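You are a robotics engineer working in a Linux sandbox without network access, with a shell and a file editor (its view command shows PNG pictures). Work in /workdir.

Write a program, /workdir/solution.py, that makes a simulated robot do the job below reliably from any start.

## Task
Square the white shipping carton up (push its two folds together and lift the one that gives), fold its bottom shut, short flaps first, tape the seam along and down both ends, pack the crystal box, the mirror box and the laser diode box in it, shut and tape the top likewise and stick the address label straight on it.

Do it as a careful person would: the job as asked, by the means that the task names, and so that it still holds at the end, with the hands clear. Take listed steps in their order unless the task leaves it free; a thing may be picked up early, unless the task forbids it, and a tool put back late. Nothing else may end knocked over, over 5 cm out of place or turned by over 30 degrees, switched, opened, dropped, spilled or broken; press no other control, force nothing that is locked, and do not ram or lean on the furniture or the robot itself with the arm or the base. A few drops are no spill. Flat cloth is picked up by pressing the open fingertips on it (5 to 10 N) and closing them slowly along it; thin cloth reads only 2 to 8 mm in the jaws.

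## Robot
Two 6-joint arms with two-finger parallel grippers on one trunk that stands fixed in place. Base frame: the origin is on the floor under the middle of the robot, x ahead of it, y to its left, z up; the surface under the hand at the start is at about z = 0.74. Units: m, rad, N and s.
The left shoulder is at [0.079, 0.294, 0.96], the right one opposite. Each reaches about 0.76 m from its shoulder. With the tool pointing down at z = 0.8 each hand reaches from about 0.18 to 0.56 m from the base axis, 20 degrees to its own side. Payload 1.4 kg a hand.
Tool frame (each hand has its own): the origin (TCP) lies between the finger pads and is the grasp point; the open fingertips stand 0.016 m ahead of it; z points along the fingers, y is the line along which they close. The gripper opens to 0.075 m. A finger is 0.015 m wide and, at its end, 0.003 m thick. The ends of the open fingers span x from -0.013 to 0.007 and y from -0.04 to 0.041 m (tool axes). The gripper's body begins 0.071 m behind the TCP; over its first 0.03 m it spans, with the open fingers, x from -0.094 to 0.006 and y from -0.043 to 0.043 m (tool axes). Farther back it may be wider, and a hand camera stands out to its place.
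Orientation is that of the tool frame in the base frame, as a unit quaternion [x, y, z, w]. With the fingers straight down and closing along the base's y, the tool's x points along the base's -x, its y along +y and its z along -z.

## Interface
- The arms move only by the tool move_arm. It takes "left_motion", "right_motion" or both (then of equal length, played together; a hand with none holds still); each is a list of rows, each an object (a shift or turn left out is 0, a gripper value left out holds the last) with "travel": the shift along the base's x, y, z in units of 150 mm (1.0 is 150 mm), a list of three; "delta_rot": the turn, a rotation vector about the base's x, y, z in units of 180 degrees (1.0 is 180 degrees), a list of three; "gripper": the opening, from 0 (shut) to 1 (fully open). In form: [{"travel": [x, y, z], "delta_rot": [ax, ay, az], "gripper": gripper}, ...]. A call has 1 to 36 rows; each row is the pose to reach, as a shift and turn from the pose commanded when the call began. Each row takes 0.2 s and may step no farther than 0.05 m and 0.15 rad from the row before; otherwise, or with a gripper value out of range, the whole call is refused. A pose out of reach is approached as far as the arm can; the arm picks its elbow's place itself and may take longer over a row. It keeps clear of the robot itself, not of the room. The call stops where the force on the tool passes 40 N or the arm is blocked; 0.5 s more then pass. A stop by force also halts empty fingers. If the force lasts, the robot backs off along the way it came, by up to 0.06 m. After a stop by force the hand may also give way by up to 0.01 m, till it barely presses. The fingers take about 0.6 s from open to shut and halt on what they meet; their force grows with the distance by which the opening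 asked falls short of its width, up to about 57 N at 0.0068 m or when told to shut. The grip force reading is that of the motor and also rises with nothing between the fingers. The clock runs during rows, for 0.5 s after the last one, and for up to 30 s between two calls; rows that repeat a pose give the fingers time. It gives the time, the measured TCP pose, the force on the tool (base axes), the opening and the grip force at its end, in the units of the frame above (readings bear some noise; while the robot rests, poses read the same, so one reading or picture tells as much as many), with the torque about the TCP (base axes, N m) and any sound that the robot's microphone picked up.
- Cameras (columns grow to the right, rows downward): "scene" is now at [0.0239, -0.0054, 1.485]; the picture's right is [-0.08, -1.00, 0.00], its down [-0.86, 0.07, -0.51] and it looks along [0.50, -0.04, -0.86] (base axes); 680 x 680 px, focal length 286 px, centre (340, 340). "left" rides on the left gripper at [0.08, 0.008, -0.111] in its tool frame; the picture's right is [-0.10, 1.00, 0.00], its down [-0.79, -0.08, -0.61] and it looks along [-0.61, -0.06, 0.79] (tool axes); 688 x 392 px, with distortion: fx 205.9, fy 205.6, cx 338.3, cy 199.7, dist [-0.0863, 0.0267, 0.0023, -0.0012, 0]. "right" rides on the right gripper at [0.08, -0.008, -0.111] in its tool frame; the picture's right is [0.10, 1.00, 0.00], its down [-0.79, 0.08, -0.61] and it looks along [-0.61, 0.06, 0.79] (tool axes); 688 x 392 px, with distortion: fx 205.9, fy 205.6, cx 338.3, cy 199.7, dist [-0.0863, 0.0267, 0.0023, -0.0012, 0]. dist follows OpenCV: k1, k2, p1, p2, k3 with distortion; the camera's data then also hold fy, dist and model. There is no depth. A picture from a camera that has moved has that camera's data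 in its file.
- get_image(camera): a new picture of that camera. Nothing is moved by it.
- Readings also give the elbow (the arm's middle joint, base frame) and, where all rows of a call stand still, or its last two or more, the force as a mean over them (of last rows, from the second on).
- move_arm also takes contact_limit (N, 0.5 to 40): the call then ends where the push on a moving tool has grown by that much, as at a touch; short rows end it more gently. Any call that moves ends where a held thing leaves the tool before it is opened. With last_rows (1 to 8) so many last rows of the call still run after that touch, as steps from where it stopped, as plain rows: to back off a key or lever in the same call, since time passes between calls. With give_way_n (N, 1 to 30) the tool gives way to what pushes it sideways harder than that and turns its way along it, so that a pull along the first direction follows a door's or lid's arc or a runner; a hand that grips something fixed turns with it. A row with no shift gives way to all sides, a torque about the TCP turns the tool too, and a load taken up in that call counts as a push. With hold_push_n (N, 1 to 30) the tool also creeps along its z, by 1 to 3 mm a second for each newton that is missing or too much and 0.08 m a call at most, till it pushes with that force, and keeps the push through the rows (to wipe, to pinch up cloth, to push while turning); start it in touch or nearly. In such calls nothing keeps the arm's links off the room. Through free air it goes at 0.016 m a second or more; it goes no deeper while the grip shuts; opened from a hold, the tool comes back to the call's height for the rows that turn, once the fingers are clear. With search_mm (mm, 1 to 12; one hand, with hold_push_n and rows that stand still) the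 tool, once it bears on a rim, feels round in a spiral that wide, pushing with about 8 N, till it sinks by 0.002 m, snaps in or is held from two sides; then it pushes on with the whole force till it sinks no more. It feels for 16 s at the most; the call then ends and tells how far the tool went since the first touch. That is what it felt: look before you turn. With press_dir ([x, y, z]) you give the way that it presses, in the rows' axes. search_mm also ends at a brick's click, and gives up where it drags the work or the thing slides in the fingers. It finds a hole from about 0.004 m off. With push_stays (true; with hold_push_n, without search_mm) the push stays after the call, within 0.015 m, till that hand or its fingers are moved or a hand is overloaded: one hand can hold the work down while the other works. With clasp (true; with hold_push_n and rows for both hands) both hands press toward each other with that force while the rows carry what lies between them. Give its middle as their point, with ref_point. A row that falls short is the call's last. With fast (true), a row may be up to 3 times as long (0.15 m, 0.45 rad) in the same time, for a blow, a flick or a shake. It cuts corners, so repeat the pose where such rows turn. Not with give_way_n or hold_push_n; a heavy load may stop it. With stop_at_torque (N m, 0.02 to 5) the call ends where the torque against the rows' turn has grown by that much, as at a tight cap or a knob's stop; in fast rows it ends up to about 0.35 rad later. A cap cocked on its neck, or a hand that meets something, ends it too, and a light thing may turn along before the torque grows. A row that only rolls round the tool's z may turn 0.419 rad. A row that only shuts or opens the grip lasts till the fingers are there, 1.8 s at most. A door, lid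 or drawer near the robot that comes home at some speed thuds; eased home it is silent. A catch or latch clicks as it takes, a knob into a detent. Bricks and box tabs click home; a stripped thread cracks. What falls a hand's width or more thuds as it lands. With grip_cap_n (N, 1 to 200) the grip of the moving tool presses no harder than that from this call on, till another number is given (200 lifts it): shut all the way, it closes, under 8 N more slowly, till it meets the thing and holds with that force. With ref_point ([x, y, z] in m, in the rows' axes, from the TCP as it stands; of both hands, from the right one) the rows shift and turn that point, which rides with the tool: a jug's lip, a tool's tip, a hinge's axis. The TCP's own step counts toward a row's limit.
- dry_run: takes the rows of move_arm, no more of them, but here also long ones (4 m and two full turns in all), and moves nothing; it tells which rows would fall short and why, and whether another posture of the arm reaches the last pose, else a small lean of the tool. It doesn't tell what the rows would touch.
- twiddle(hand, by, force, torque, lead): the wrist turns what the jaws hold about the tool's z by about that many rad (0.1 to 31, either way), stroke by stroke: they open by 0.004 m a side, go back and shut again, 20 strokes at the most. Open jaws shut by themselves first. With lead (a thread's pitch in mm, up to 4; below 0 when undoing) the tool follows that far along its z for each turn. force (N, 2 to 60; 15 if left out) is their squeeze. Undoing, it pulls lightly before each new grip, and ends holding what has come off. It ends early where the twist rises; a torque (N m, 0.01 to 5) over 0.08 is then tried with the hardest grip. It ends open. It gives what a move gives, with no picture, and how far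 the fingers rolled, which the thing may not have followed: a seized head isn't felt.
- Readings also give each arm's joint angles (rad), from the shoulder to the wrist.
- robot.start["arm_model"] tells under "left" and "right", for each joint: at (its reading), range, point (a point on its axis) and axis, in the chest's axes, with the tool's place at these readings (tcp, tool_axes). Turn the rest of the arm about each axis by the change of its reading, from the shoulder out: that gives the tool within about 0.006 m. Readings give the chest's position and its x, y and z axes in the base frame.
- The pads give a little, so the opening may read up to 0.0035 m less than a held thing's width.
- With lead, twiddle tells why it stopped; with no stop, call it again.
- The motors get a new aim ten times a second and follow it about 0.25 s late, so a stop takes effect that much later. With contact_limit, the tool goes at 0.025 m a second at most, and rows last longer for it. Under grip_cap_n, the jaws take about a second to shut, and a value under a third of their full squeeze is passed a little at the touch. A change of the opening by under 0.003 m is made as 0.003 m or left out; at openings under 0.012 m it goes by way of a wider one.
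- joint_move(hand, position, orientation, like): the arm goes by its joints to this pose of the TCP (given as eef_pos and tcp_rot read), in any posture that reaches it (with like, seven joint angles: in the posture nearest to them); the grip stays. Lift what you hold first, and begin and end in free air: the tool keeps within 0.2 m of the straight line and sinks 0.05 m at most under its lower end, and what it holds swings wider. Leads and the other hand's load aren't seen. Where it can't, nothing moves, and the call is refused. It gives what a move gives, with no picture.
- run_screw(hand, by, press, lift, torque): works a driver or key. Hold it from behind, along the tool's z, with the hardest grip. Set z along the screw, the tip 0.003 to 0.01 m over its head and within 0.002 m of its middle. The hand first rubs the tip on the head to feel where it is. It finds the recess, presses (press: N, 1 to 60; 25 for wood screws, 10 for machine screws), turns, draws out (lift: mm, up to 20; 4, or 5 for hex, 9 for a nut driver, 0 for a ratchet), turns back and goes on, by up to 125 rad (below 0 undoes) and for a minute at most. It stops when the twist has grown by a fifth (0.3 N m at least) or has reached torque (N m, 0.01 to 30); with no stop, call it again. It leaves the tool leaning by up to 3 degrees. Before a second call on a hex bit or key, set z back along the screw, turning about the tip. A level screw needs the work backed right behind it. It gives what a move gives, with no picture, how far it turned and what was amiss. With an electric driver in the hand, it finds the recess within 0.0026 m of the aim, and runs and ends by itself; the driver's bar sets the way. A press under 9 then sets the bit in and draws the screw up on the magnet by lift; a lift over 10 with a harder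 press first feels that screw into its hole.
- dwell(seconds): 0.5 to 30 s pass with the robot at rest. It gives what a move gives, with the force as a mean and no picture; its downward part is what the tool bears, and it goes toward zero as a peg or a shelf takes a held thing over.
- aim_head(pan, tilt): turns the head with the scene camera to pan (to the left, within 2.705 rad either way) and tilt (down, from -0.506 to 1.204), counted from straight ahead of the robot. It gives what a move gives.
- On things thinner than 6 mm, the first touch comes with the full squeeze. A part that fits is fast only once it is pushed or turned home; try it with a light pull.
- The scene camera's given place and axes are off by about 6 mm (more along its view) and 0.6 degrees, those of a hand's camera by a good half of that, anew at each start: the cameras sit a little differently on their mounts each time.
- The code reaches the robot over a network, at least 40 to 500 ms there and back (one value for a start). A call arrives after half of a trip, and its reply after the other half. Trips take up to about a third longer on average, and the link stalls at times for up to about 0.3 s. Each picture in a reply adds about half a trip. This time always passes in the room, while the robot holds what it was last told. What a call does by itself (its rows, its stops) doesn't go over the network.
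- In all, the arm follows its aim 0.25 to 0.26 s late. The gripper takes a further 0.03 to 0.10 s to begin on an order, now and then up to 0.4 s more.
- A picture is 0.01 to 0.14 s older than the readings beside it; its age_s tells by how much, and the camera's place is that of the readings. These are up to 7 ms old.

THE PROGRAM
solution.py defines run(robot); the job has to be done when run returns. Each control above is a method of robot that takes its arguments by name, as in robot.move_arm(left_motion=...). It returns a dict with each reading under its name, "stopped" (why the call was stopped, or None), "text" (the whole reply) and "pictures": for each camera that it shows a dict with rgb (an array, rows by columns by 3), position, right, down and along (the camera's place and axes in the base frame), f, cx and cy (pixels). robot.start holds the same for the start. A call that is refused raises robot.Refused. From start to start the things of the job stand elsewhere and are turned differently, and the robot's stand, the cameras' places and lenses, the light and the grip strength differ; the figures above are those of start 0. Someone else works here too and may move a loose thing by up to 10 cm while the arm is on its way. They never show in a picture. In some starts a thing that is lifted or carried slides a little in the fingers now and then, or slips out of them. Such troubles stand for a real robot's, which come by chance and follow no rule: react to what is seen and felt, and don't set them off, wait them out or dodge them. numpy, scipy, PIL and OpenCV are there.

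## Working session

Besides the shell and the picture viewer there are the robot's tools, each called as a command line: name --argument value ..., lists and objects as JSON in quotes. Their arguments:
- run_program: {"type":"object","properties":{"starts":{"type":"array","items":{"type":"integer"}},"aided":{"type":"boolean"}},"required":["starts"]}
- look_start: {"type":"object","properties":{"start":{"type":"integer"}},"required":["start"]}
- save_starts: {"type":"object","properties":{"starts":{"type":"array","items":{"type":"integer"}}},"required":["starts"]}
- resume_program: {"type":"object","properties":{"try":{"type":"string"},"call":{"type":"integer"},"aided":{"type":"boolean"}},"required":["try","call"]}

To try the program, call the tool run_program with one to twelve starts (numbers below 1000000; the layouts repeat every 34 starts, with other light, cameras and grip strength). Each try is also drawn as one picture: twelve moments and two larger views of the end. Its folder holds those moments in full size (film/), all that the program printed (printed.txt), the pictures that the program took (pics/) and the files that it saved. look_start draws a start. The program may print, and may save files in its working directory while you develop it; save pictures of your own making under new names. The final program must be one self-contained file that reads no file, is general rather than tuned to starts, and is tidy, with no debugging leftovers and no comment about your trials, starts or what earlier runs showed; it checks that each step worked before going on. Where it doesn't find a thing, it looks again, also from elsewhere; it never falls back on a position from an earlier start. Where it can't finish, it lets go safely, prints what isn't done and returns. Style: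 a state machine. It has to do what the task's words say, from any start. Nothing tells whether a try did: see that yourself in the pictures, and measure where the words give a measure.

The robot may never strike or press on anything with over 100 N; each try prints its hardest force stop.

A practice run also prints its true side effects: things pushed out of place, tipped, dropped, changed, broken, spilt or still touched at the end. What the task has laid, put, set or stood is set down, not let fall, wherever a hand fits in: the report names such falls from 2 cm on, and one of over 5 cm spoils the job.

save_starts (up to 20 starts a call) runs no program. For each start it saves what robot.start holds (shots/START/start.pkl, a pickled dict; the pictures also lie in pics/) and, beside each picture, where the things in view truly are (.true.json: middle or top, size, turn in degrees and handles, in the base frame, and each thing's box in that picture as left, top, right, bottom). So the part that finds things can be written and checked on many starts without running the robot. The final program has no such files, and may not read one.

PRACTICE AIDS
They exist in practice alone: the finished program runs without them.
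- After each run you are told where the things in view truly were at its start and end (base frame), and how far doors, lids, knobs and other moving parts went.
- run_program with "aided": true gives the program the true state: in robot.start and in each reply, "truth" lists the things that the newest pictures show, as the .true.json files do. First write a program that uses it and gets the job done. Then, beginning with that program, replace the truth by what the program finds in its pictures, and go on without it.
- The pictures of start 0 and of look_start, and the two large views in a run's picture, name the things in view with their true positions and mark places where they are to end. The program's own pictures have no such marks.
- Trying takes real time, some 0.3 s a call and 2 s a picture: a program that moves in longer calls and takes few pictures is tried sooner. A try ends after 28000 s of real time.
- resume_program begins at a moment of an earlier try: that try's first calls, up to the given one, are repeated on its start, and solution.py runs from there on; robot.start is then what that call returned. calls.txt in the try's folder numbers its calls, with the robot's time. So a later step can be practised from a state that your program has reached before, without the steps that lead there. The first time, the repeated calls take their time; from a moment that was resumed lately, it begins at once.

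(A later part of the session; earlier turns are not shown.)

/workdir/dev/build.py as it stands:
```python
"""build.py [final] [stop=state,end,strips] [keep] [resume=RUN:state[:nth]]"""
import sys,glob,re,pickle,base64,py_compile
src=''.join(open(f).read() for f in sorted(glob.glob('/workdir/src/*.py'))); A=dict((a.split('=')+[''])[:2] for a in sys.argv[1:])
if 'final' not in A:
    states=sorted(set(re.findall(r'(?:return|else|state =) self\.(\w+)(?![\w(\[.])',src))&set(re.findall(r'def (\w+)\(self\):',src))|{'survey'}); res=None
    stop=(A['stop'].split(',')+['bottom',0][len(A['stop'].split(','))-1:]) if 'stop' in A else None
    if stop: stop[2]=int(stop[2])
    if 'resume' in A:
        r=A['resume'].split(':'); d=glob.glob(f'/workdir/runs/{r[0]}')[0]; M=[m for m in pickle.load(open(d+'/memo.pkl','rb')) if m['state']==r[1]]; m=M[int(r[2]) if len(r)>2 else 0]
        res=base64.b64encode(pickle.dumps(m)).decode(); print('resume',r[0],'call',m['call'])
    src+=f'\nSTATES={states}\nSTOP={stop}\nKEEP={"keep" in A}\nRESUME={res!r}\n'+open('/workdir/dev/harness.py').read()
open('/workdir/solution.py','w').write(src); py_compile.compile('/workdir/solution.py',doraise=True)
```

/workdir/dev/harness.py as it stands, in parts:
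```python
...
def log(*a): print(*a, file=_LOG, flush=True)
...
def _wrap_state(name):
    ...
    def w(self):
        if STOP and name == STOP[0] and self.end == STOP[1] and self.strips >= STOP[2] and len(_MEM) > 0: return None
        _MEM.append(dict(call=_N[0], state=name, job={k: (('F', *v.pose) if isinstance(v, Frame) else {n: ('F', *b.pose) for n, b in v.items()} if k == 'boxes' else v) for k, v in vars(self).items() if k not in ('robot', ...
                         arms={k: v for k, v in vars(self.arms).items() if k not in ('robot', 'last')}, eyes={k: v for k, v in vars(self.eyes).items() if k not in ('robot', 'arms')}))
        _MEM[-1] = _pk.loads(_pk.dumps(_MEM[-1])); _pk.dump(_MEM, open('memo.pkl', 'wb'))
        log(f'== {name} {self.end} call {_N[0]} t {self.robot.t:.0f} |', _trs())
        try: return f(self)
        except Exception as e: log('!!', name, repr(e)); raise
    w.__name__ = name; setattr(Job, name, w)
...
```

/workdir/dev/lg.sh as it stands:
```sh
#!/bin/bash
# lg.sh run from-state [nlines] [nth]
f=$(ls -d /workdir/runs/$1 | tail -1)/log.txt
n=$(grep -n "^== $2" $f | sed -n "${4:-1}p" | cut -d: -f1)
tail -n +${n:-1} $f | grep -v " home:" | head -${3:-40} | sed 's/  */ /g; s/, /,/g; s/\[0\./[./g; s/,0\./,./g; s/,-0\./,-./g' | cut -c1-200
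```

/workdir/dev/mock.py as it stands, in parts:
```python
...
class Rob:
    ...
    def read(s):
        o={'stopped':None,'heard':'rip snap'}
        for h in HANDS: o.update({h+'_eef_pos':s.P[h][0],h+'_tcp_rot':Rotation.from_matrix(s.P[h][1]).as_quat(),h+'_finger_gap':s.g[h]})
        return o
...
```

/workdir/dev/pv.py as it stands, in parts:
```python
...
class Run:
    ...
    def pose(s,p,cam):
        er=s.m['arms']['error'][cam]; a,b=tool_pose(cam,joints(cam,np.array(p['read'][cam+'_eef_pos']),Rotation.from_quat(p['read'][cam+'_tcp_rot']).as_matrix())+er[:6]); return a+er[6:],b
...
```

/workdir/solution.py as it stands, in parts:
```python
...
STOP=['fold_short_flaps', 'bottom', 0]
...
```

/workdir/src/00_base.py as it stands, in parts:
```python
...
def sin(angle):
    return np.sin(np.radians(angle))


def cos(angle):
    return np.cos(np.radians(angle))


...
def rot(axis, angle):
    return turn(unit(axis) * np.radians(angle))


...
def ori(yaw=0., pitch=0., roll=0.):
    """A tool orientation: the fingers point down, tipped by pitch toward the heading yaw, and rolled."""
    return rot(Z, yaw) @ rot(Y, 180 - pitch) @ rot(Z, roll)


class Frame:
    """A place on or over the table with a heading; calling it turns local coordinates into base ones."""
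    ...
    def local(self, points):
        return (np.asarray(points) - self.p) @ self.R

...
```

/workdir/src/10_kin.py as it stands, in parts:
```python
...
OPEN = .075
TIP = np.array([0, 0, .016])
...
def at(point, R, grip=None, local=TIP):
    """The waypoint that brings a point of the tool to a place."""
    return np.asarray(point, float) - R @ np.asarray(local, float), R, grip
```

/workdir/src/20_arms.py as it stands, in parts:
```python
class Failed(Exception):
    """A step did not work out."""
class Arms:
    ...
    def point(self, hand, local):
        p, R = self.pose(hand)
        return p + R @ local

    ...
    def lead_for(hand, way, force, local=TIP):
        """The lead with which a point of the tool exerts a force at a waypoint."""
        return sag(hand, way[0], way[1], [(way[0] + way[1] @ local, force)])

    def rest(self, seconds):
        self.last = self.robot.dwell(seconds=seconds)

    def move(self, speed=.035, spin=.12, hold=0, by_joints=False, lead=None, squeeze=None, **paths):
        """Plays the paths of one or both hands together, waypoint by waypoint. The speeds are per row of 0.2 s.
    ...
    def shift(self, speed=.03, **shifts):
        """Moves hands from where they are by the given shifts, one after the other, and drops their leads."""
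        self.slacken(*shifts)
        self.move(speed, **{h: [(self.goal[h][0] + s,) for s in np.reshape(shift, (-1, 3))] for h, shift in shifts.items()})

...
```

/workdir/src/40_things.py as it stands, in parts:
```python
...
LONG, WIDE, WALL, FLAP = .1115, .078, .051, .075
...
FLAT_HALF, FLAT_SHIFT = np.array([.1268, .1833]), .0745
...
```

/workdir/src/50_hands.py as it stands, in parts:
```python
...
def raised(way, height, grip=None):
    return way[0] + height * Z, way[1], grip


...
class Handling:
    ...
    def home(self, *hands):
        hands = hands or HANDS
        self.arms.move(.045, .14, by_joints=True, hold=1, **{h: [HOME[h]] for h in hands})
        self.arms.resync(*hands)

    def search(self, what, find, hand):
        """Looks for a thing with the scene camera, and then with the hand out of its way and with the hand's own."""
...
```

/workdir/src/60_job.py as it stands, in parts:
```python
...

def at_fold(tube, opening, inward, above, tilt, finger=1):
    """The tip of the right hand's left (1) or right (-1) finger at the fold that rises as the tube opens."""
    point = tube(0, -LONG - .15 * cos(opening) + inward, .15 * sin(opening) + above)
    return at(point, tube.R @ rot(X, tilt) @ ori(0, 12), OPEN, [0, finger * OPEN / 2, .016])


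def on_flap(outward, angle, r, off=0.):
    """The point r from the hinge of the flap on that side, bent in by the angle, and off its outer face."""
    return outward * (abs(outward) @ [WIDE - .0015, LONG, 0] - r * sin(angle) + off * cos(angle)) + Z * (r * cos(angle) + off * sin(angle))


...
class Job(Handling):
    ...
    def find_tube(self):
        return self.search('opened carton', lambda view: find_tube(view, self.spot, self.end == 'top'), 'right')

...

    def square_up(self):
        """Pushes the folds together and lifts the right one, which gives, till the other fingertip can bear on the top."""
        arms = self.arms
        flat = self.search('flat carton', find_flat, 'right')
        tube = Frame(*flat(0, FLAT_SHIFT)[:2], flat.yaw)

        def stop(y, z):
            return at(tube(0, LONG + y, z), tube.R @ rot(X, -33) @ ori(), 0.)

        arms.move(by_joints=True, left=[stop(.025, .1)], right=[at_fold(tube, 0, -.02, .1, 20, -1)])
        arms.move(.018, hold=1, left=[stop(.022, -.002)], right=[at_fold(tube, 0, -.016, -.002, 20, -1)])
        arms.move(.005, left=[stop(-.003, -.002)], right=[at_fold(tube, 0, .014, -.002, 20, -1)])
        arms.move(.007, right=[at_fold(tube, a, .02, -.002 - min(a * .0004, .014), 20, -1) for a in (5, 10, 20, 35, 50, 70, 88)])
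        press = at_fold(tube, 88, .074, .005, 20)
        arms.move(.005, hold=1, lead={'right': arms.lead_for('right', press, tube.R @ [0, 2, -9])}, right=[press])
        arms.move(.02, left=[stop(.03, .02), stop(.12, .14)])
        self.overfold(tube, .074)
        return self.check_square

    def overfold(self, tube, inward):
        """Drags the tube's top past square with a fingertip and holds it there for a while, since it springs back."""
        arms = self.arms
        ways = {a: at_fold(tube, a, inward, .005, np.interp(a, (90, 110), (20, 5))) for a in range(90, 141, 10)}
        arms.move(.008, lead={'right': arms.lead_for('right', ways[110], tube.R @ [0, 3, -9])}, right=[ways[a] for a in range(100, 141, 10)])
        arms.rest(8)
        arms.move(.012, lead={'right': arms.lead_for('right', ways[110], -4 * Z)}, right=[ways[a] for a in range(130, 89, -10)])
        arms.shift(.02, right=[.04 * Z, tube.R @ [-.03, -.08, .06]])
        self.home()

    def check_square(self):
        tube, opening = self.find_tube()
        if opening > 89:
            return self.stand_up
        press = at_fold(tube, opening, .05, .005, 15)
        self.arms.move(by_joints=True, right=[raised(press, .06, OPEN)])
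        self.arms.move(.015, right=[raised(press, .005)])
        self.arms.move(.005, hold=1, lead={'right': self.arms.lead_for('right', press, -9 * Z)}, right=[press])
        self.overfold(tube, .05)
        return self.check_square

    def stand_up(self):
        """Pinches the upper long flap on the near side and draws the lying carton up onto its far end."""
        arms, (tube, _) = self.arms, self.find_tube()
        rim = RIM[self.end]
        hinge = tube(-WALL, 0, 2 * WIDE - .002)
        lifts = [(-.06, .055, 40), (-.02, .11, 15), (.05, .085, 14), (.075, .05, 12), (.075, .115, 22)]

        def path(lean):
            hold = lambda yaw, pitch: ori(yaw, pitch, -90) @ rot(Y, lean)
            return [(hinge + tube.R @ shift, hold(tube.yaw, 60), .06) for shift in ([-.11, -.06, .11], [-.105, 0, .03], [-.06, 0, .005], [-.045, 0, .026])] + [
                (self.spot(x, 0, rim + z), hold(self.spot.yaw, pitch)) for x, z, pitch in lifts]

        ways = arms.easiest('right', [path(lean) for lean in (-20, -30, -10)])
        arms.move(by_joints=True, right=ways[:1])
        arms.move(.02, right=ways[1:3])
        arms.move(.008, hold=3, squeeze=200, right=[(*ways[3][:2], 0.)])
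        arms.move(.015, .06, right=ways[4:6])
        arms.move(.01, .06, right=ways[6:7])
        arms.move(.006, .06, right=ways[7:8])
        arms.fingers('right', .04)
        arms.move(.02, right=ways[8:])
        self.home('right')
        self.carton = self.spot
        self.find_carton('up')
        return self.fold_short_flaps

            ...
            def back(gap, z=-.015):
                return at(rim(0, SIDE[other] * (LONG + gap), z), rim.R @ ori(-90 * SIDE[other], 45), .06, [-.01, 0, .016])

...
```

```bash
cd /workdir; dev/lg.sh 060_start0 square_up 42 | cut -c1-150
```

```text
== square_up bottom call 76 t 108 | 
 ? find_flat (0.423,-.149,-.4) T(0.423,-.076,-1.0)
 78 [111] square_up:949 l e[-2,2,2] a0 F[0,-1,-1] g0 m53 r e[1,-4,-1] a1 F[0,1,0] g75 m38 | C[.423,-.076,.742] y-91 t0 w2
 79 [113] square_up:950 l e[2,2,1] a0 F[0,-1,-1] g0 m53 r e[3,1,4] a0 F[0,0,-2] g75 m59 | C[.423,-.076,.742] y-91 t0 w2
 80 [114] square_up:951 l e[-1,2,1] a0 F[0,-1,-1] g0 m54 r e[4,-18,2] a3 F[1,4,-3] g75 m61 | C[.423,-.076,.742] y-91 t0 w2
 81 [122] square_up:952 r e[22,-106,3] a24 F[-1,16,-6] g75 m42 | C[.429,-.056,.787] y-87 t24 w2
 82 [124] square_up:954 r e[-15,-99,-22] a25 F[0,15,-6] g75 m42 | C[.417,-.058,.779] y-94 t20 w2
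 83 [127] square_up:955 l e[-1,5,-5] a2 F[0,0,1] g0 m40 | C[.415,.05,.867] y-93 t3 w2
 84 [132] overfold:963<square_up:956 r e[-16,9,-21] a4 F[0,0,-1] g75 m36 | C[.424,.068,.789] y-92 t13 w2
 86 [144] overfold:965<square_up:956 r e[-6,-2,-13] a3 F[0,-1,1] g75 m43 | C[.424,.068,.789] y-92 t13 w2
 87 [146] overfold:966<square_up:956 r e[3,-1,-1] a0 F[0,0,1] g75 m28 | C[.424,.068,.789] y-92 t13 w2
== check_square bottom call 88 t 149 | C[.424,.068,.789] y-92 t13 w2
 ? find_tube False ('(0.358,-.009,-5.8)',75.6) T(0.424,.068,-2.0)
 90 [152] check_square:974 r e[1,-1,0] a0 F[0,0,0] g75 m33 | C[.424,.068,.789] y-92 t13 w2
 91 [153] check_square:975 r e[2,-1,1] a0 F[0,0,-1] g75 m45 | C[.424,.068,.789] y-92 t13 w2
 92 [156] check_square:976 r e[-20,-18,-20] a7 F[0,0,-1] g75 m47 | C[.424,.068,.789] y-92 t13 w2
 93 [162] overfold:963<check_square:977 r e[-8,7,-18] a3 F[0,0,-1] g75 m38 | C[.424,.068,.789] y-92 t13 w2
 95 [174] overfold:965<check_square:977 r e[-6,-5,-13] a3 F[0,-1,2] g75 m51 | C[.424,.068,.789] y-92 t13 w2
 96 [176] overfold:966<check_square:977 r e[2,3,-2] a0 F[0,-1,2] g75 m34 | C[.424,.068,.789] y-92 t13 w2
== check_square bottom call 97 t 178 | C[.424,.068,.789] y-92 t13 w2
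 ? find_tube False ('(0.350,-.042,-5.8)',88.5) T(0.424,.068,-2.0)
 99 [182] check_square:974 r e[-2,-2,-1] a0 F[0,0,0] g75 m32 | C[.424,.068,.789] y-92 t13 w2
 100 [183] check_square:975 r e[0,0,1] a0 F[0,0,0] g75 m45 | C[.424,.068,.789] y-92 t13 w2
 101 [185] check_square:976 r e[-18,-17,-20] a7 F[0,0,-1] g75 m46 | C[.424,.068,.789] y-92 t13 w2
 102 [191] overfold:963<check_square:977 r e[-10,7,-17] a3 F[0,0,-1] g75 m42 | C[.424,.068,.789] y-92 t13 w2
 104 [203] overfold:965<check_square:977 r e[-9,-3,-11] a3 F[0,-1,1] g75 m50 | C[.424,.068,.789] y-92 t13 w2
 105 [205] overfold:966<check_square:977 r e[1,2,0] a0 F[0,-1,1] g75 m31 | C[.424,.068,.789] y-92 t13 w2
== check_square bottom call 106 t 207 | C[.424,.068,.789] y-92 t13 w2
 ? find_tube False ('(0.358,-.009,-5.8)',75.5) T(0.424,.068,-2.0)
 108 [210] check_square:974 r e[-1,0,1] a0 F[0,0,0] g75 m33 | C[.424,.068,.789] y-92 t13 w2
 109 [212] check_square:975 r e[1,-1,1] a0 F[0,0,-1] g75 m45 | C[.424,.068,.789] y-92 t13 w2
 110 [214] check_square:976 r e[-19,-18,-19] a7 F[0,0,-1] g75 m47 | C[.424,.068,.789] y-92 t13 w2
 111 [220] overfold:963<check_square:977 r e[-8,7,-19] a3 F[0,0,-1] g75 m38 | C[.424,.068,.789] y-92 t13 w2
 113 [233] overfold:965<check_square:977 r e[-9,-5,-11] a3 F[0,0,0] g75 m51 | C[.424,.068,.789] y-92 t13 w2
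 114 [235] overfold:966<check_square:977 r e[3,2,-1] a1 F[0,-1,1] g75 m33 | C[.424,.068,.789] y-92 t13 w2
== check_square bottom call 115 t 237 | C[.424,.068,.789] y-92 t13 w2
 ? find_tube False ('(0.350,-.042,-5.8)',88.5) T(0.424,.068,-2.0)
 117 [240] check_square:974 r e[1,-1,0] a1 F[0,0,0] g75 m32 | C[.424,.068,.789] y-92 t13 w2
 118 [241] check_square:975 r e[0,0,1] a1 F[0,0,-1] g75 m45 | C[.424,.068,.789] y-92 t13 w2
 119 [244] check_square:976 r e[-19,-18,-19] a7 F[0,0,-1] g75 m46 | C[.424,.068,.789] y-92 t13 w2
 120 [249] overfold:963<check_square:977 r e[-9,8,-16] a3 F[0,0,-1] g75 m42 | C[.424,.068,.789] y-92 t13 w2
 122 [262] overfold:965<check_square:977 r e[-9,-3,-9] a3 F[0,0,0] g75 m50 | C[.424,.068,.789] y-92 t13 w2
```

```bash
cd /workdir; python3 - <<'E'
p='src/60_job.py'; s=open(p).read()
a=s.index("    def square_up"); b=s.index("    def stand_up")
s=s[:a]+'''    def square_up(self):
        """Pushes the folds together and lifts the right one, which gives; then swings one finger over the tube's top."""
        arms = self.arms
        flat = self.search('flat carton', find_flat, 'right')
        tube = Frame(*flat(0, FLAT_SHIFT)[:2], flat.yaw)

        def stop(y, z):
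            return at(tube(-.005, LONG + y, z), tube.R @ rot(X, -33) @ ori(), 0.)

        def lift(opening, inward, above, x=-.035, tilt=0, swing=-90):
            return at(on_fold(tube, opening, x, inward, above), tube.R @ rot(Z, swing) @ rot(X, tilt) @ ori(), OPEN, [.007, -OPEN / 2, .016])

        arms.move(by_joints=True, left=[stop(.025, .1)], right=[lift(0, -.02, .12)])
        arms.move(.018, hold=1, left=[stop(.022, -.003)], right=[lift(0, -.018, -.003)])
        arms.move(.005, left=[stop(-.003, -.003)], right=[lift(0, .012, -.003)])
        arms.move(.007, right=[lift(a, .015, -.002 - a * .0002) for a in (5, 10, 20, 35, 50, 70, 85)])
        arms.move(.015, .1, right=[lift(85, .015, -.016, -.015, 27)] + [lift(87, .015, -.016, -.015, 27, a) for a in (-60, -30, 0)])
        self.overfold(tube, 88, .07, self.arms.pose('left')[0] + [0, .1, .14])
        return self.check_square

    def overfold(self, tube, opening, inward, left_to=None):
        """Drags the tube's top past square with a fingertip and holds it there for a while, since it springs back."""
        arms = self.arms

        def press(angle, force):
            way = on_top(tube, angle, inward)
            return {'right': arms.lead_for('right', way, tube.R @ force, [0, OPEN / 2, .016])}

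        arms.move(.005, hold=1, lead=press(opening, [0, 2, -9]), right=[on_top(tube, opening, inward)])
        if left_to is not None:
            arms.shift(.02, left=[[0, .03, .02], [0, .12, .14]])
        arms.move(.008, lead=press(110, [0, 3, -9]), right=[on_top(tube, a, inward) for a in range(100, 141, 10)])
        arms.rest(8)
        arms.move(.012, lead=press(110, [0, 0, -4]), right=[on_top(tube, a, inward) for a in range(130, 89, -10)])
        arms.shift(.02, right=[.04 * Z, tube.R @ [-.03, -.08, .06]])
        self.home()

    def check_square(self):
        tube, opening = self.find_tube()
        if opening > 89:
            return self.stand_up
        self.arms.move(by_joints=True, right=[raised(on_top(tube, opening, .05), .06, OPEN)])
        self.arms.move(.015, right=[raised(on_top(tube, opening, .05), .005)])
        self.overfold(tube, opening, .05)
        return self.check_square

'''+s[b:]
a=s.index("def at_fold"); b=s.index("def on_flap")
s=s[:a]+'''def on_fold(tube, opening, x, inward, above):
    """A point near the fold that rises as the lying tube opens."""
    return tube(x, -LONG - .15 * cos(opening) + inward, .15 * sin(opening) + above)


def on_top(tube, opening, inward):
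    """The left fingertip of the open right hand on the lying tube's top."""
    R = tube.R @ rot(X, np.interp(opening, (90, 110), (22, 6))) @ ori(0, 8)
    return at(on_fold(tube, opening, -.01, inward, .005), R, OPEN, [0, OPEN / 2, .016])


'''+s[b:]
open(p,'w').write(s)
E
python3 dev/mock.py square_up | head -22;  python3 dev/build.py keep resume=057_start0:square_up stop=fold_short_flaps
```

```text
margin, carton(min,end), table, feeder
square_up:957 l[14,99,99,98,73] r[14,99,99,99,99] 
square_up:958 l[54,99,99,-4,6] r[35,99,99,-3,99] 
square_up:959 l[57,99,99,-4,10] r[40,99,99,-3,99] 
square_up:960 r[17,99,99,3,99] 
square_up:961 r[16,99,99,99,99] 
overfold:973 r[34,99,99,99,99] 
overfold:975 l[37,99,99,5,8] 
overfold:976 r[36,99,99,71,99] 
overfold:978 r[34,99,99,78,99] 
overfold:979 r[28,99,99,99,99] 
home:745 l[10,99,99,99,79] r[12,99,99,99,99] 
resume 057_start0 call 76
```

resume_program --try "057_start0" --call 76 --aided true

```text
start 0: the program ran to its end; ended at 180 s after 25 calls; force stops 0; side effects: none; picture: runs/061_start0/film.png
truly, at the start (base frame, m): white shipping carton middle [0.437, -0.125, 0.742], turned -103.0 degrees; crystal box middle [0.468, 0.185, 0.757], turned 37.0 degrees; white shipping carton inside top [0.394, -0.115, 0.818], turned -103.0 degrees; mirror box middle [0.447, 0.085, 0.757], turned 26.0 degrees; laser diode box middle [0.326, 0.143, 0.755], turned 22.0 degrees; address label middle [0.585, 0.142, 0.815], turned -89.0 degrees; white shipping carton front bottom flap middle [0.35, -0.105, 0.742], turned to 0.0 degrees (shut 90.0, open 0.0); white shipping carton left bottom flap middle [0.362, -0.072, 0.748], turned to 0.0 degrees (shut 90.0, open 0.0); white shipping carton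 back bottom flap middle [0.316, -0.251, 0.751], turned to 0.0 degrees (shut 90.0, open 0.0); white shipping carton left wall middle [0.445, -0.091, 0.748], turned to 2.0 degrees (shut 90.0, open 0.0); white shipping carton back wall middle [0.403, -0.271, 0.751], turned to 178.0 degrees (shut 90.0, open 0.0); white shipping carton left top flap middle [0.528, -0.11, 0.748], turned to 0.0 degrees (shut 90.0, open 0.0); white shipping carton front top flap middle [0.523, -0.145, 0.742], turned to 0.0 degrees (shut 90.0, open 0.0); white shipping carton back top flap middle [0.489, -0.291, 0.751], turned to 0.0 degrees (shut 90.0, open 0.0); label feeder middle [0.611, 0.142, 0.777], turned -89.0 degrees
truly, at the end (base frame, m): white shipping carton middle [0.34, -0.07, 0.866], turned -90.0 degrees; crystal box middle [0.468, 0.185, 0.757], turned 37.0 degrees; white shipping carton inside top [0.416, -0.07, 0.911], turned -90.0 degrees; mirror box middle [0.392, 0.297, 0.757], turned 1.0 degrees; laser diode box middle [0.326, 0.143, 0.755], turned 22.0 degrees; address label middle [0.585, 0.142, 0.815], turned -89.0 degrees; red tape gun middle [0.38, -0.548, 0.769], turned -110.0 degrees; white shipping carton left bottom flap middle [0.417, 0.044, 0.951], turned to -0.9 degrees (shut 90.0, open 0.0); white shipping carton left wall middle [0.417, 0.044, 0.866], turned to 91.5 degrees (shut 90.0, open 0.0); white shipping carton right bottom flap middle [0.416, -0.18, 0.951], turned to -0.0 degrees (shut 90.0, open 0.0); white shipping carton left top flap middle [0.417, 0.043, 0.782], turned to 1.2 degrees (shut 90.0, open 0.0); white shipping carton right wall middle [0.416, -0.18, 0.866], turned to 91.5 degrees (shut 90.0, open 0.0); white shipping carton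 front bottom flap middle [0.34, -0.07, 0.955], turned to 1.0 degrees (shut 90.0, open 0.0); white shipping carton right top flap middle [0.416, -0.18, 0.782], turned to -0.0 degrees (shut 90.0, open 0.0); white shipping carton front top flap middle [0.341, -0.07, 0.778], turned to 1.3 degrees (shut 90.0, open 0.0)
truly, parts that move: white shipping carton front bottom flap turns from 90 (shut) to 0 (open) degrees: 0 at the start, 0 to 1.2 on the way, 1 at the end; white shipping carton left bottom flap turns from 90 (shut) to 0 (open) degrees: 0 at the start, -0.9 to 0 on the way, -0.9 at the end; white shipping carton back bottom flap turns from 90 (shut) to 0 (open) degrees: 0 at the start, -20.4 to 16.5 on the way, 0.9 at the end; white shipping carton left wall turns from 90 (shut) to 0 (open) degrees: 2 at the start, 2 to 135 on the way, 91.5 at the end; white shipping carton back wall turns from 90 (shut) to 0 (open) degrees: 178 at the start, 45 to 178 on the way, 88.5 at the end; white shipping carton left top flap turns from 90 (shut) to 0 (open) degrees: 0 at the start, 0 to 4.3 on the way, 1.2 at the end; white shipping carton front top flap turns from 90 (shut) to 0 (open) degrees: 0 at the start, 0 to 1.3 on the way, 1.3 at the end; white shipping carton back top flap turns from 90 (shut) to 0 (open) degrees: 0 at the start, -1.4 to 0 on the way, -0.4 at the end
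Done.
```

```bash
cd /workdir; dev/lg.sh '06*_start0' square_up 42 | cut -c1-150
```

```text
== square_up bottom call 76 t 108 | 
 ? find_flat (0.423,-.149,-.4) T(0.423,-.076,-1.0)
 78 [111] square_up:957 l e[0,2,3] a0 F[0,-1,-1] g0 m53 r e[-2,-2,-1] a0 F[0,0,0] g75 m26 | C[.423,-.076,.742] y-91 t0 w2
 79 [113] square_up:958 l e[2,1,1] a0 F[0,-1,-1] g0 m54 r e[2,1,4] a0 F[0,0,-2] g75 m43 | C[.423,-.076,.742] y-91 t0 w2
 80 [115] square_up:959 l e[0,2,2] a0 F[0,-1,-1] g0 m54 r e[5,-16,4] a3 F[0,3,-3] g75 m39 | C[.423,-.076,.742] y-91 t0 w2
 81 [122] square_up:960 r e[-5,-100,8] a21 F[1,15,-6] g75 m18 | C[.421,-.055,.783] y-92 t22 w2
 82 [127] square_up:961 r e[-1,-7,0] a2 F[0,2,-1] g75 m27 | C[.428,-.062,.744] y-89 t1 w86
 83 [130] overfold:973<square_up:962 r e[1,-7,2] a2 F[0,2,-11] g75 m39 | C[.428,-.062,.744] y-89 t1 w82
 84 [133] overfold:975<square_up:962 l e[-2,0,-2] a1 F[0,0,1] g0 m39 | C[.428,-.059,.742] y-89 t0 w80
 85 [138] overfold:976<square_up:962 r e[-4,-11,15] a2 F[0,4,-15] g74 m33 | C[.422,-.074,.742] y-93 t0 w135 let=4
 87 [150] overfold:978<square_up:962 r e[-4,0,-4] a1 F[0,0,-3] g75 m39 | C[.423,-.108,.742] y-92 t0 w108
 88 [153] overfold:979<square_up:962 r e[-1,2,0] a1 F[0,0,0] g75 m24 | C[.422,-.107,.742] y-92 t0 w92
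== check_square bottom call 89 t 155 | C[.422,-.107,.742] y-92 t0 w92
 ? find_tube False ('(0.422,-.107,-2.2)',92.4) T(0.422,-.107,-2.0)
== stand_up bottom call 90 t 155 | C[.422,-.107,.742] y-92 t0 w92
 ? find_tube False ('(0.422,-.107,-2.2)',92.3) T(0.422,-.107,-2.0)
 92 [161] stand_up:1004 r e[1,0,1] a0 F[-1,0,0] g60 m25 | C[.422,-.107,.742] y-92 t0 w92
 93 [163] stand_up:1005 r e[0,0,1] a0 F[0,0,0] g60 m17 | C[.422,-.107,.742] y-92 t0 w92
 94 [165] stand_up:1006 r e[3,1,9] a3 F[1,0,-2] g3 m21 | C[.425,-.104,.746] y-94 t5 w91 bab=-20
 95 [168] stand_up:1007 r e[7,3,6] a3 F[-1,0,-1] g3 m23 | C[.293,-.074,.851] y-90 t63 w94 bab=-8
 96 [171] stand_up:1008 r e[3,4,8] a2 F[0,0,-2] g3 m22 | C[.328,-.074,.864] y-90 t80 w94 bab=6
 97 [173] stand_up:1009 r e[9,2,20] a4 F[1,1,-5] g3 m24 | C[.348,-.074,.866] y-91 t90 w93 bab=16
 98 [174] stand_up:1010 r e[5,1,14] a3 F[1,1,-4] g40 m24 | C[.34,-.07,.866] y-90 t90 w92
 99 [176] stand_up:1011 r e[-1,0,-5] a1 F[0,0,1] g40 m24 | C[.34,-.07,.866] y-90 t90 w92
 ? find_carton 0.175 up (0.418,-.068,.9) T(0.417,-.070,.0)
END C[.34,-.07,.866] y-90 t90 w92 {'left': [-0.8,1.4,-.8,5.3,3.6,1.1,21.3,-3.5,-.4],'right': [-0.1,-1.6,1.0,-2.7,.6,.3,-6.9,-2.7,-3.9]}
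```

```bash
cd /workdir; python3 - <<'E'
p='dev/harness.py'; s=open(p).read()
l="        if STOP and name == STOP[0] and self.end == STOP[1] and self.strips >= STOP[2] and len(_MEM) > 0: return None\n"
s=s.replace(l,"").replace("        try: return f(self)\n",l.replace("> 0:","> 1:")+"        try: return f(self)\n")
open(p,'w').write(s)
p='src/60_job.py'; s=open(p).read()
s=s.replace('''            return at(on_fold(tube, opening, x, inward, above), tube.R @ rot(Z, swing) @ rot(X, tilt) @ ori(), OPEN, [.007, -OPEN / 2, .016])
''','''            R = tube.R @ rot(Z, swing) @ rot(X, tilt) @ ori(0, np.interp(opening, (20, 60), (12, 0)))
            return at(on_fold(tube, opening, x, inward, above), R, OPEN, [.007, -OPEN / 2, .016])
''')
s=s.replace('''        arms.move(.018, hold=1, left=[stop(.022, -.003)], right=[lift(0, -.018, -.003)])
        arms.move(.005, left=[stop(-.003, -.003)], right=[lift(0, .012, -.003)])
        arms.move(.007, right=[lift(a, .015, -.002 - a * .0002) for a in (5, 10, 20, 35, 50, 70, 85)])
''','''        arms.move(.018, hold=1, left=[stop(.022, -.004)], right=[lift(0, -.018, -.003)])
        arms.move(.005, left=[stop(-.005, -.004)], right=[lift(0, .02, -.003)])
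        arms.move(.006, right=[lift(a, .02, -.002 - a * .0002) for a in (5, 10, 20, 35)])
        if (arms.goal['right'][0] - arms.pose('right')[0]) @ tube.R[:, 1] > .03:
            arms.move(.01, right=[lift(0, .01, 0), lift(0, -.02, 0)])
            raise Failed('the fold did not give')
        arms.move(.008, right=[lift(a, .015, -.002 - a * .0002) for a in (50, 70, 85)])
''')
s=s.replace('''        self.overfold(tube, 88, .07, self.arms.pose('left')[0] + [0, .1, .14])
''','''        self.press_top(tube, 88, .07)
        arms.shift(.02, left=[[0, .03, .02], [0, .12, .14]])
        self.overfold(tube, .07)
''')
a=s.index("    def overfold"); b=s.index("    def stand_up")
s=s[:a]+'''    def press_top(self, tube, opening, inward):
        way = on_top(tube, opening, inward)
        self.arms.move(.005, hold=1, lead={'right': self.arms.lead_for('right', way, tube.R @ [0, 2, -8], LEFT_TIP)}, right=[way])

    def overfold(self, tube, inward):
        """Drags the tube's top past square and holds it there for a while, since it springs back."""
        arms = self.arms
        lead = arms.lead_for('right', on_top(tube, 110, inward), tube.R @ [0, 3, -8], LEFT_TIP)
        arms.move(.008, lead={'right': lead}, right=[on_top(tube, a, inward) for a in (100, 110, 120, 130, 136)])
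        arms.rest(8)
        arms.move(.01, right=[raised(on_top(tube, a, inward), z) for a, z in ((130, .004), (120, .008), (110, .012), (102, .03))])
        arms.shift(right=[tube.R @ [-.03, -.1, .04]])
        self.home()

    def check_square(self):
        tube, opening = self.find_tube()
        if opening > 85:
            return self.stand_up
        self.arms.move(by_joints=True, right=[raised(on_top(tube, opening, .05), .06, OPEN)])
        self.arms.move(.015, right=[raised(on_top(tube, opening, .05), .005)])
        self.press_top(tube, opening, .05)
        self.overfold(tube, .05)
        return self.check_square

'''+s[b:]
s=s.replace("R, OPEN, [0, OPEN / 2, .016])","R, OPEN, LEFT_TIP)").replace("RIM = {","LEFT_TIP = np.array([0, OPEN / 2, .016])\nRIM = {")
s=s.replace("(.05, .085, 14), (.075, .05, 12), (.075, .115, 22)]","(.045, .088, 14), (.066, .06, 12), (.066, .12, 22)]")
open(p,'w').write(s)
E
python3 dev/build.py keep resume=057_start0:square_up
```

```text
resume 057_start0 call 76
```

resume_program --try "057_start0" --call 76 --aided true

```text
start 0: the program ran to its end; ended at 180 s after 36 calls; force stops 0; side effects: none; picture: runs/062_start0/film.png
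truly, at the start (base frame, m): white shipping carton middle [0.437, -0.125, 0.742], turned -103.0 degrees; crystal box middle [0.468, 0.185, 0.757], turned 37.0 degrees; white shipping carton inside top [0.394, -0.115, 0.818], turned -103.0 degrees; mirror box middle [0.447, 0.085, 0.757], turned 26.0 degrees; laser diode box middle [0.326, 0.143, 0.755], turned 22.0 degrees; address label middle [0.585, 0.142, 0.815], turned -89.0 degrees; white shipping carton front bottom flap middle [0.35, -0.105, 0.742], turned to 0.0 degrees (shut 90.0, open 0.0); white shipping carton left bottom flap middle [0.362, -0.072, 0.748], turned to 0.0 degrees (shut 90.0, open 0.0); white shipping carton back bottom flap middle [0.316, -0.251, 0.751], turned to 0.0 degrees (shut 90.0, open 0.0); white shipping carton left wall middle [0.445, -0.091, 0.748], turned to 2.0 degrees (shut 90.0, open 0.0); white shipping carton back wall middle [0.403, -0.271, 0.751], turned to 178.0 degrees (shut 90.0, open 0.0); white shipping carton left top flap middle [0.528, -0.11, 0.748], turned to 0.0 degrees (shut 90.0, open 0.0); white shipping carton front top flap middle [0.523, -0.145, 0.742], turned to 0.0 degrees (shut 90.0, open 0.0); white shipping carton back top flap middle [0.489, -0.291, 0.751], turned to 0.0 degrees (shut 90.0, open 0.0); label feeder middle [0.611, 0.142, 0.777], turned -89.0 degrees
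truly, at the end (base frame, m): white shipping carton middle [0.422, -0.115, 0.742], turned -89.0 degrees; crystal box middle [0.468, 0.185, 0.757], turned 37.0 degrees; white shipping carton inside top [0.377, -0.115, 0.818], turned -89.0 degrees; mirror box middle [0.392, 0.297, 0.757], turned 1.0 degrees; laser diode box middle [0.326, 0.143, 0.755], turned 22.0 degrees; address label middle [0.585, 0.142, 0.815], turned -89.0 degrees; red tape gun middle [0.38, -0.548, 0.769], turned -110.0 degrees; white shipping carton back bottom flap middle [0.334, -0.265, 0.751], turned to 0.1 degrees (shut 90.0, open 0.0); white shipping carton back wall middle [0.423, -0.264, 0.751], turned to 178.0 degrees (shut 90.0, open 0.0); white shipping carton back top flap middle [0.512, -0.264, 0.751], turned to 0.1 degrees (shut 90.0, open 0.0)
truly, parts that move: white shipping carton front bottom flap turns from 90 (shut) to 0 (open) degrees: 0 at the start, 0 to 0.1 on the way, 0.1 at the end; white shipping carton left bottom flap turns from 90 (shut) to 0 (open) degrees: 0 at the start, 0 to 0 on the way, 0 at the end; white shipping carton back bottom flap turns from 90 (shut) to 0 (open) degrees: 0 at the start, 0 to 0.1 on the way, 0.1 at the end; white shipping carton left wall turns from 90 (shut) to 0 (open) degrees: 2 at the start, 2 to 2 on the way, 2 at the end; white shipping carton back wall turns from 90 (shut) to 0 (open) degrees: 178 at the start, 178 to 178 on the way, 178 at the end; white shipping carton left top flap turns from 90 (shut) to 0 (open) degrees: 0 at the start, 0 to 0 on the way, 0 at the end; white shipping carton front top flap turns from 90 (shut) to 0 (open) degrees: 0 at the start, 0 to 0.1 on the way, 0.1 at the end; white shipping carton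 back top flap turns from 90 (shut) to 0 (open) degrees: 0 at the start, 0 to 0.1 on the way, 0.1 at the end
square_up: the fold did not give
square_up: the fold did not give
square_up: the fold did not give
Not done: square_up and all that follows it.
```

```bash
cd /workdir; cat > dev/lg.sh <<'E'
#!/bin/bash
# lg.sh run from-state [nlines] [nth]   (consecutive lines of one caller are cut to the last; ALL=1 keeps them)
f=$(ls -d /workdir/runs/$1 | tail -1)/log.txt
n=$(grep -n "^== $2" $f | sed -n "${4:-1}p" | cut -d: -f1)
tail -n +${n:-1} $f | grep -v " home:" | awk -v all=$ALL '{k=($2 ~ /^\[/)?$3:NR; if(NR>1&&(k!=pk||all))print pl; pk=k; pl=$0} END{print pl}' | head -${3:-40} | sed -E 's/ +/ /g; s/, /,/g; s/([[,(-])0\./\1./g; s/ \[[0-9]+\] [a-z_]+:/ :/; s/<[a-z_]+:[0-9]+//; s/ a[0-4] / /g; s/ m[2-9][0-9]//g; s/ t0 / /' | cut -c1-170
E
dev/lg.sh '062_start0' square_up 100
```

```text
== square_up bottom call 76 t 108 | 
 ? find_flat (.423,-.149,-.4) T(.423,-.076,-1.0)
 78 :959 l e[-1,3,3] F[0,-1,-2] g0 r e[-1,-1,-2] F[0,0,1] g75 | C[.423,-.076,.742] y-91 w2
 79 :960 l e[3,1,2] F[0,-1,-1] g0 r e[2,1,3] F[0,0,-2] g75 | C[.423,-.076,.742] y-91 w2
 80 :961 l e[1,4,2] F[0,-2,-2] g0 r e[4,-19,3] F[0,3,-2] g75 | C[.424,-.075,.742] y-91 w2
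 81 :962 r e[0,-34,-4] a8 F[0,5,1] g75 | C[.423,-.072,.764] y-91 t11 w2
 82 :964 r e[0,-1,1] F[0,0,-1] g75 | C[.423,-.075,.742] y-91 w2
!! square_up Failed('the fold did not give')
 83 :1093 l e[1,-8,6] F[0,-1,-2] g20 | C[.423,-.086,.742] y-91 w2
 84 :1094 l e[1,-1,-4] F[0,1,2] g20 | C[.423,-.086,.742] y-91 w2
 86 :1093 r e[0,0,0] F[0,0,-1] g75 | C[.423,-.086,.742] y-91 w2
 87 :1094 r e[-1,-1,-1] F[0,0,0] g75 | C[.423,-.086,.742] y-91 w2
== square_up bottom call 88 t 132 | C[.423,-.086,.742] y-91 w2
 ? find_flat (.422,-.160,-.1) T(.423,-.086,-1.0)
 90 :959 l e[0,1,0] F[0,0,0] g0 r e[-1,2,0] F[0,0,0] g75 | C[.423,-.086,.742] y-91 w2
 91 :960 l e[2,0,3] F[0,-1,-1] g0 r e[2,0,3] F[0,0,-2] g75 | C[.423,-.086,.742] y-91 w2
 92 :961 l e[-2,3,2] F[0,-1,-2] g0 r e[4,-21,3] F[0,3,-1] g75 | C[.423,-.086,.742] y-91 w2
 93 :962 r e[-1,-35,-2] a8 F[0,5,1] g75 | C[.422,-.084,.764] y-91 t12 w2
 94 :964 r e[-1,-2,3] F[0,0,-2] g75 | C[.422,-.086,.742] y-91 w2
!! square_up Failed('the fold did not give')
 95 :1093 l e[1,-8,6] F[0,0,-2] g20 | C[.422,-.099,.742] y-90 w2
 96 :1094 l e[-1,1,-3] F[0,0,1] g20 | C[.422,-.099,.742] y-90 w2
 98 :1093 r e[0,0,0] F[0,0,-2] g75 | C[.422,-.099,.742] y-90 w2
 99 :1094 r e[-3,3,-1] F[0,0,0] g75 | C[.422,-.099,.742] y-90 w2
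== square_up bottom call 100 t 156 | C[.422,-.099,.742] y-90 w2
 ? find_flat (.422,-.173,.3) T(.422,-.099,.0)
 102 :959 l e[-1,3,0] F[0,-1,-1] g0 r e[-1,-1,1] F[0,0,-1] g75 | C[.422,-.099,.742] y-90 w2
 103 :960 l e[2,0,4] F[0,-1,-1] g0 r e[1,1,3] F[0,0,-2] g75 | C[.422,-.099,.742] y-90 w2
 104 :961 l e[0,4,3] F[0,-2,-2] g0 r e[4,-19,3] F[0,3,-1] g75 | C[.422,-.099,.742] y-90 w2
 105 :962 r e[1,-33,-1] a8 F[0,5,0] g75 | C[.422,-.096,.765] y-90 t12 w2
 106 :964 r e[0,2,0] F[0,0,0] g75 | C[.422,-.097,.744] y-90 t1 w2
!! square_up Failed('the fold did not give')
 107 :1093 l e[1,-7,6] F[0,-1,-2] g20 | C[.422,-.115,.744] y-89 t1 w2
 108 :1094 l e[-2,1,-1] F[0,0,0] g20 | C[.422,-.115,.744] y-89 t1 w2
 110 :1093 r e[0,0,0] F[0,0,0] g75 | C[.422,-.115,.742] y-89 w2
 111 :1094 r e[0,2,-4] F[0,0,2] g75 | C[.422,-.115,.742] y-89 w2
END C[.422,-.115,.742] y-89 w2 {'left': [-.8,1.4,-.8,5.3,3.6,1.1,21.3,-3.5,-.4],'right': [-.1,-1.6,1.0,-2.7,.6,.3,-6.9,-2.7,-3.9]}
```

```bash
cd /workdir; cat dev/e3.py | cut -c1-220; for r in 005_start1 006_start1 007_start1 008_start20; do echo "## $r"; grep -i "wall\| w[0-9]\|baw" runs/$r/printed.txt | head -9 | cut -c1-170; done
```

```text
def settle(b,h,p,R,n=2,**kw):
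    for i in range(n):
        pm,Rm=b.pose(h); pc,Rc=b.cmd[h]
        b.go(h,pc+p-pm,R@Rm.T@Rc,**kw)
ROLLER=np.array([.2345,-.0325,0])
GX=-.012
def gunR(t,e):
    """gun axes for travel t and handle elevation e"""
    x=-(np.cos(np.radians(e))*t+np.sin(np.radians(e))*Z); z=np.cross(Z,t)
    return np.column_stack([x,np.cross(z,x),z])
TG=np.diag([1.,-1,-1])
def tool(roller,t,e):
    G=gunR(t,e); return roller-G@(ROLLER-[GX,0,-.004]),G@TG
def run(robot):
    b=Bot(robot); Y=np.array([0,1.,0])
    p,R=b.pose('right')
    robot.joint_move(hand='right',position=[.5,-.3,1.09],orientation=Rot.from_matrix(ori(0,85)).as_quat().tolist()); b.cmd['right']=(np.array([.5,-.3,1.09]),ori(0,85))
    def press(y,e,d,**k):
        p,R=tool(np.array([.45,y,.765-d]),Y,e); b.go('right',p,rot([0,1,0],d*60)@R,tag=f'y{y} e{e} d{d}',**k)
    press(-.35,90,-.07); press(-.35,90,.07,v=.006); press(-.28,90,.07,v=.006); b.look('left'); 
    press(-.35,90,.07,v=.006); b.look('left')
    press(-.33,115,.04,v=.006,w=.04); press(-.33,128,.04,v=.006,w=.04);press(-.26,128,.04,v=.006); b.look('left'); b.look('scene')
    press(-.26,50,.02,v=.01,w=.05); press(-.18,50,.02,v=.006); b.look('left'); b.look('scene')
## 005_start1
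{'stopped': None, 'text': 'every row is in reach', 'every row is in reach': '', 'truth': [{'name': 'white shipping carton', 'centre': [0.477, -0.109, 0.742], 'size': [0.2
## 006_start1
## 007_start1
## 008_start20
   T: C[0.41, -0.11, 0.742] y-88.0 t0 lew=2 baw=178 let=0 leb=0 bat=0 frt=0 bab=0 frb=0
   T: C[0.411, -0.11, 0.743] y-89.0 t1 lew=2 baw=178 let=0 leb=0 bat=0 frt=0 bab=0 frb=0
   T: C[0.411, -0.11, 0.747] y-89.0 t3 lew=2 baw=178 let=0 leb=0 bat=0 frt=0 bab=0 frb=0
   T: C[0.411, -0.109, 0.754] y-89.0 t6 lew=2 baw=178 let=0 leb=0 bat=0 frb=0 bab=0
   T: C[0.414, -0.108, 0.764] y-89.0 t11 lew=2 leb=0 baw=178 let=0 bat=0 frb=0 bab=0
   T: C[0.416, -0.104, 0.772] y-89.0 t16 lew=2 leb=0 baw=178 let=0 frb=0 bat=0 frt=0 bab=0
   T: C[0.417, -0.097, 0.78] y-90.0 t20 lew=2 leb=0 baw=178 let=0 frb=0 bat=0 frt=0 bab=0
   T: C[0.418, -0.102, 0.744] y-90.0 t1 lew=90 leb=0 let=0 baw=90 frb=1 bat=0 bab=0 frt=0
   T: C[0.417, -0.101, 0.745] y-90.0 t2 lew=68 leb=0 let=0 rib=-0 baw=112 frb=1 bat=0 bab=0
```

```bash
cd /workdir; python3 - <<'E'
p='src/60_job.py'; s=open(p).read()
a=s.index("        arms.move(.005, left=[stop(-.005, -.004)]"); b=s.index("        arms.move(.015, .1, right=[lift(85")
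s=s[:a]+'''        arms.move(.005, left=[stop(-.005, -.004)], right=[lift(0, .015, -.003)])
        arms.move(.006, right=[lift(20, .025, -.003)])
        for inward in np.arange(.04, .17, .015):
            arms.move(.008, right=[lift(22, inward, -.003)])
            if tube.local(arms.point('right', TIP))[1] > -LONG - .12:
                break
        arms.move(.012, right=[lift(a, .015, -.002 - a * .0002) for a in (70, 85)])
'''+s[b:]
s=s.replace("@ ori(0, np.interp(opening, (20, 60), (12, 0)))","@ ori()")
open(p,'w').write(s)
E
python3 dev/build.py keep resume=057_start0:square_up
```

```text
resume 057_start0 call 76
```

resume_program --try "057_start0" --call 76 --aided true

```text
start 0: the program ran to its end; ended at 208 s after 66 calls; force stops 0; side effects: none; picture: runs/063_start0/film.png
truly, at the start (base frame, m): white shipping carton middle [0.437, -0.125, 0.742], turned -103.0 degrees; crystal box middle [0.468, 0.185, 0.757], turned 37.0 degrees; white shipping carton inside top [0.394, -0.115, 0.818], turned -103.0 degrees; mirror box middle [0.447, 0.085, 0.757], turned 26.0 degrees; laser diode box middle [0.326, 0.143, 0.755], turned 22.0 degrees; address label middle [0.585, 0.142, 0.815], turned -89.0 degrees; white shipping carton front bottom flap middle [0.35, -0.105, 0.742], turned to 0.0 degrees (shut 90.0, open 0.0); white shipping carton left bottom flap middle [0.362, -0.072, 0.748], turned to 0.0 degrees (shut 90.0, open 0.0); white shipping carton back bottom flap middle [0.316, -0.251, 0.751], turned to 0.0 degrees (shut 90.0, open 0.0); white shipping carton left wall middle [0.445, -0.091, 0.748], turned to 2.0 degrees (shut 90.0, open 0.0); white shipping carton back wall middle [0.403, -0.271, 0.751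], turned to 178.0 degrees (shut 90.0, open 0.0); white shipping carton left top flap middle [0.528, -0.11, 0.748], turned to 0.0 degrees (shut 90.0, open 0.0); white shipping carton front top flap middle [0.523, -0.145, 0.742], turned to 0.0 degrees (shut 90.0, open 0.0); white shipping carton back top flap middle [0.489, -0.291, 0.751], turned to 0.0 degrees (shut 90.0, open 0.0); label feeder middle [0.611, 0.142, 0.777], turned -89.0 degrees
truly, at the end (base frame, m): white shipping carton middle [0.423, 0.035, 0.761], turned -92.0 degrees; crystal box middle [0.469, 0.187, 0.757], turned 39.0 degrees; white shipping carton inside top [0.38, 0.029, 0.838], turned -92.0 degrees; mirror box middle [0.392, 0.297, 0.757], turned 1.0 degrees; laser diode box middle [0.327, 0.163, 0.755], turned 10.0 degrees; address label middle [0.585, 0.142, 0.815], turned -89.0 degrees; red tape gun middle [0.38, -0.548, 0.769], turned -110.0 degrees; white shipping carton left bottom flap middle [0.34, 0.072, 0.773], turned to -0.9 degrees (shut 90.0, open 0.0); white shipping carton front bottom flap middle [0.334, 0.037, 0.764], turned to 1.4 degrees (shut 90.0, open 0.0); white shipping carton left wall middle [0.425, 0.069, 0.77], turned to 2.0 degrees (shut 90.0, open 0.0); white shipping carton left top flap middle [0.509, 0.066, 0.768], turned to 0.0 degrees (shut 90.0, open 0.0); white shipping carton right bottom flap middle [0.332, -0.147, 0.749], turned to 0.2 degrees (shut 90.0, open 0.0)
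truly, parts that move: white shipping carton front bottom flap turns from 90 (shut) to 0 (open) degrees: 0 at the start, 0 to 1.4 on the way, 1.4 at the end; white shipping carton left bottom flap turns from 90 (shut) to 0 (open) degrees: 0 at the start, -1.3 to 0 on the way, -0.9 at the end; white shipping carton back bottom flap turns from 90 (shut) to 0 (open) degrees: 0 at the start, -0.2 to 0 on the way, -0.2 at the end; white shipping carton left wall turns from 90 (shut) to 0 (open) degrees: 2 at the start, 2 to 2 on the way, 2 at the end; white shipping carton back wall turns from 90 (shut) to 0 (open) degrees: 178 at the start, 178 to 178 on the way, 178 at the end; white shipping carton left top flap turns from 90 (shut) to 0 (open) degrees: 0 at the start, 0 to 0 on the way, 0 at the end; white shipping carton front top flap turns from 90 (shut) to 0 (open) degrees: 0 at the start, 0 to 0.4 on the way, 0.4 at the end; white shipping carton back top flap turns from 90 (shut) to 0 (open) degrees: 0 at the start, -1 to 0 on the way, -1 at the end
check_square: the opened carton is not to be seen
check_square: the opened carton is not to be seen
check_square: the opened carton is not to be seen
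Not done: check_square and all that follows it.
```

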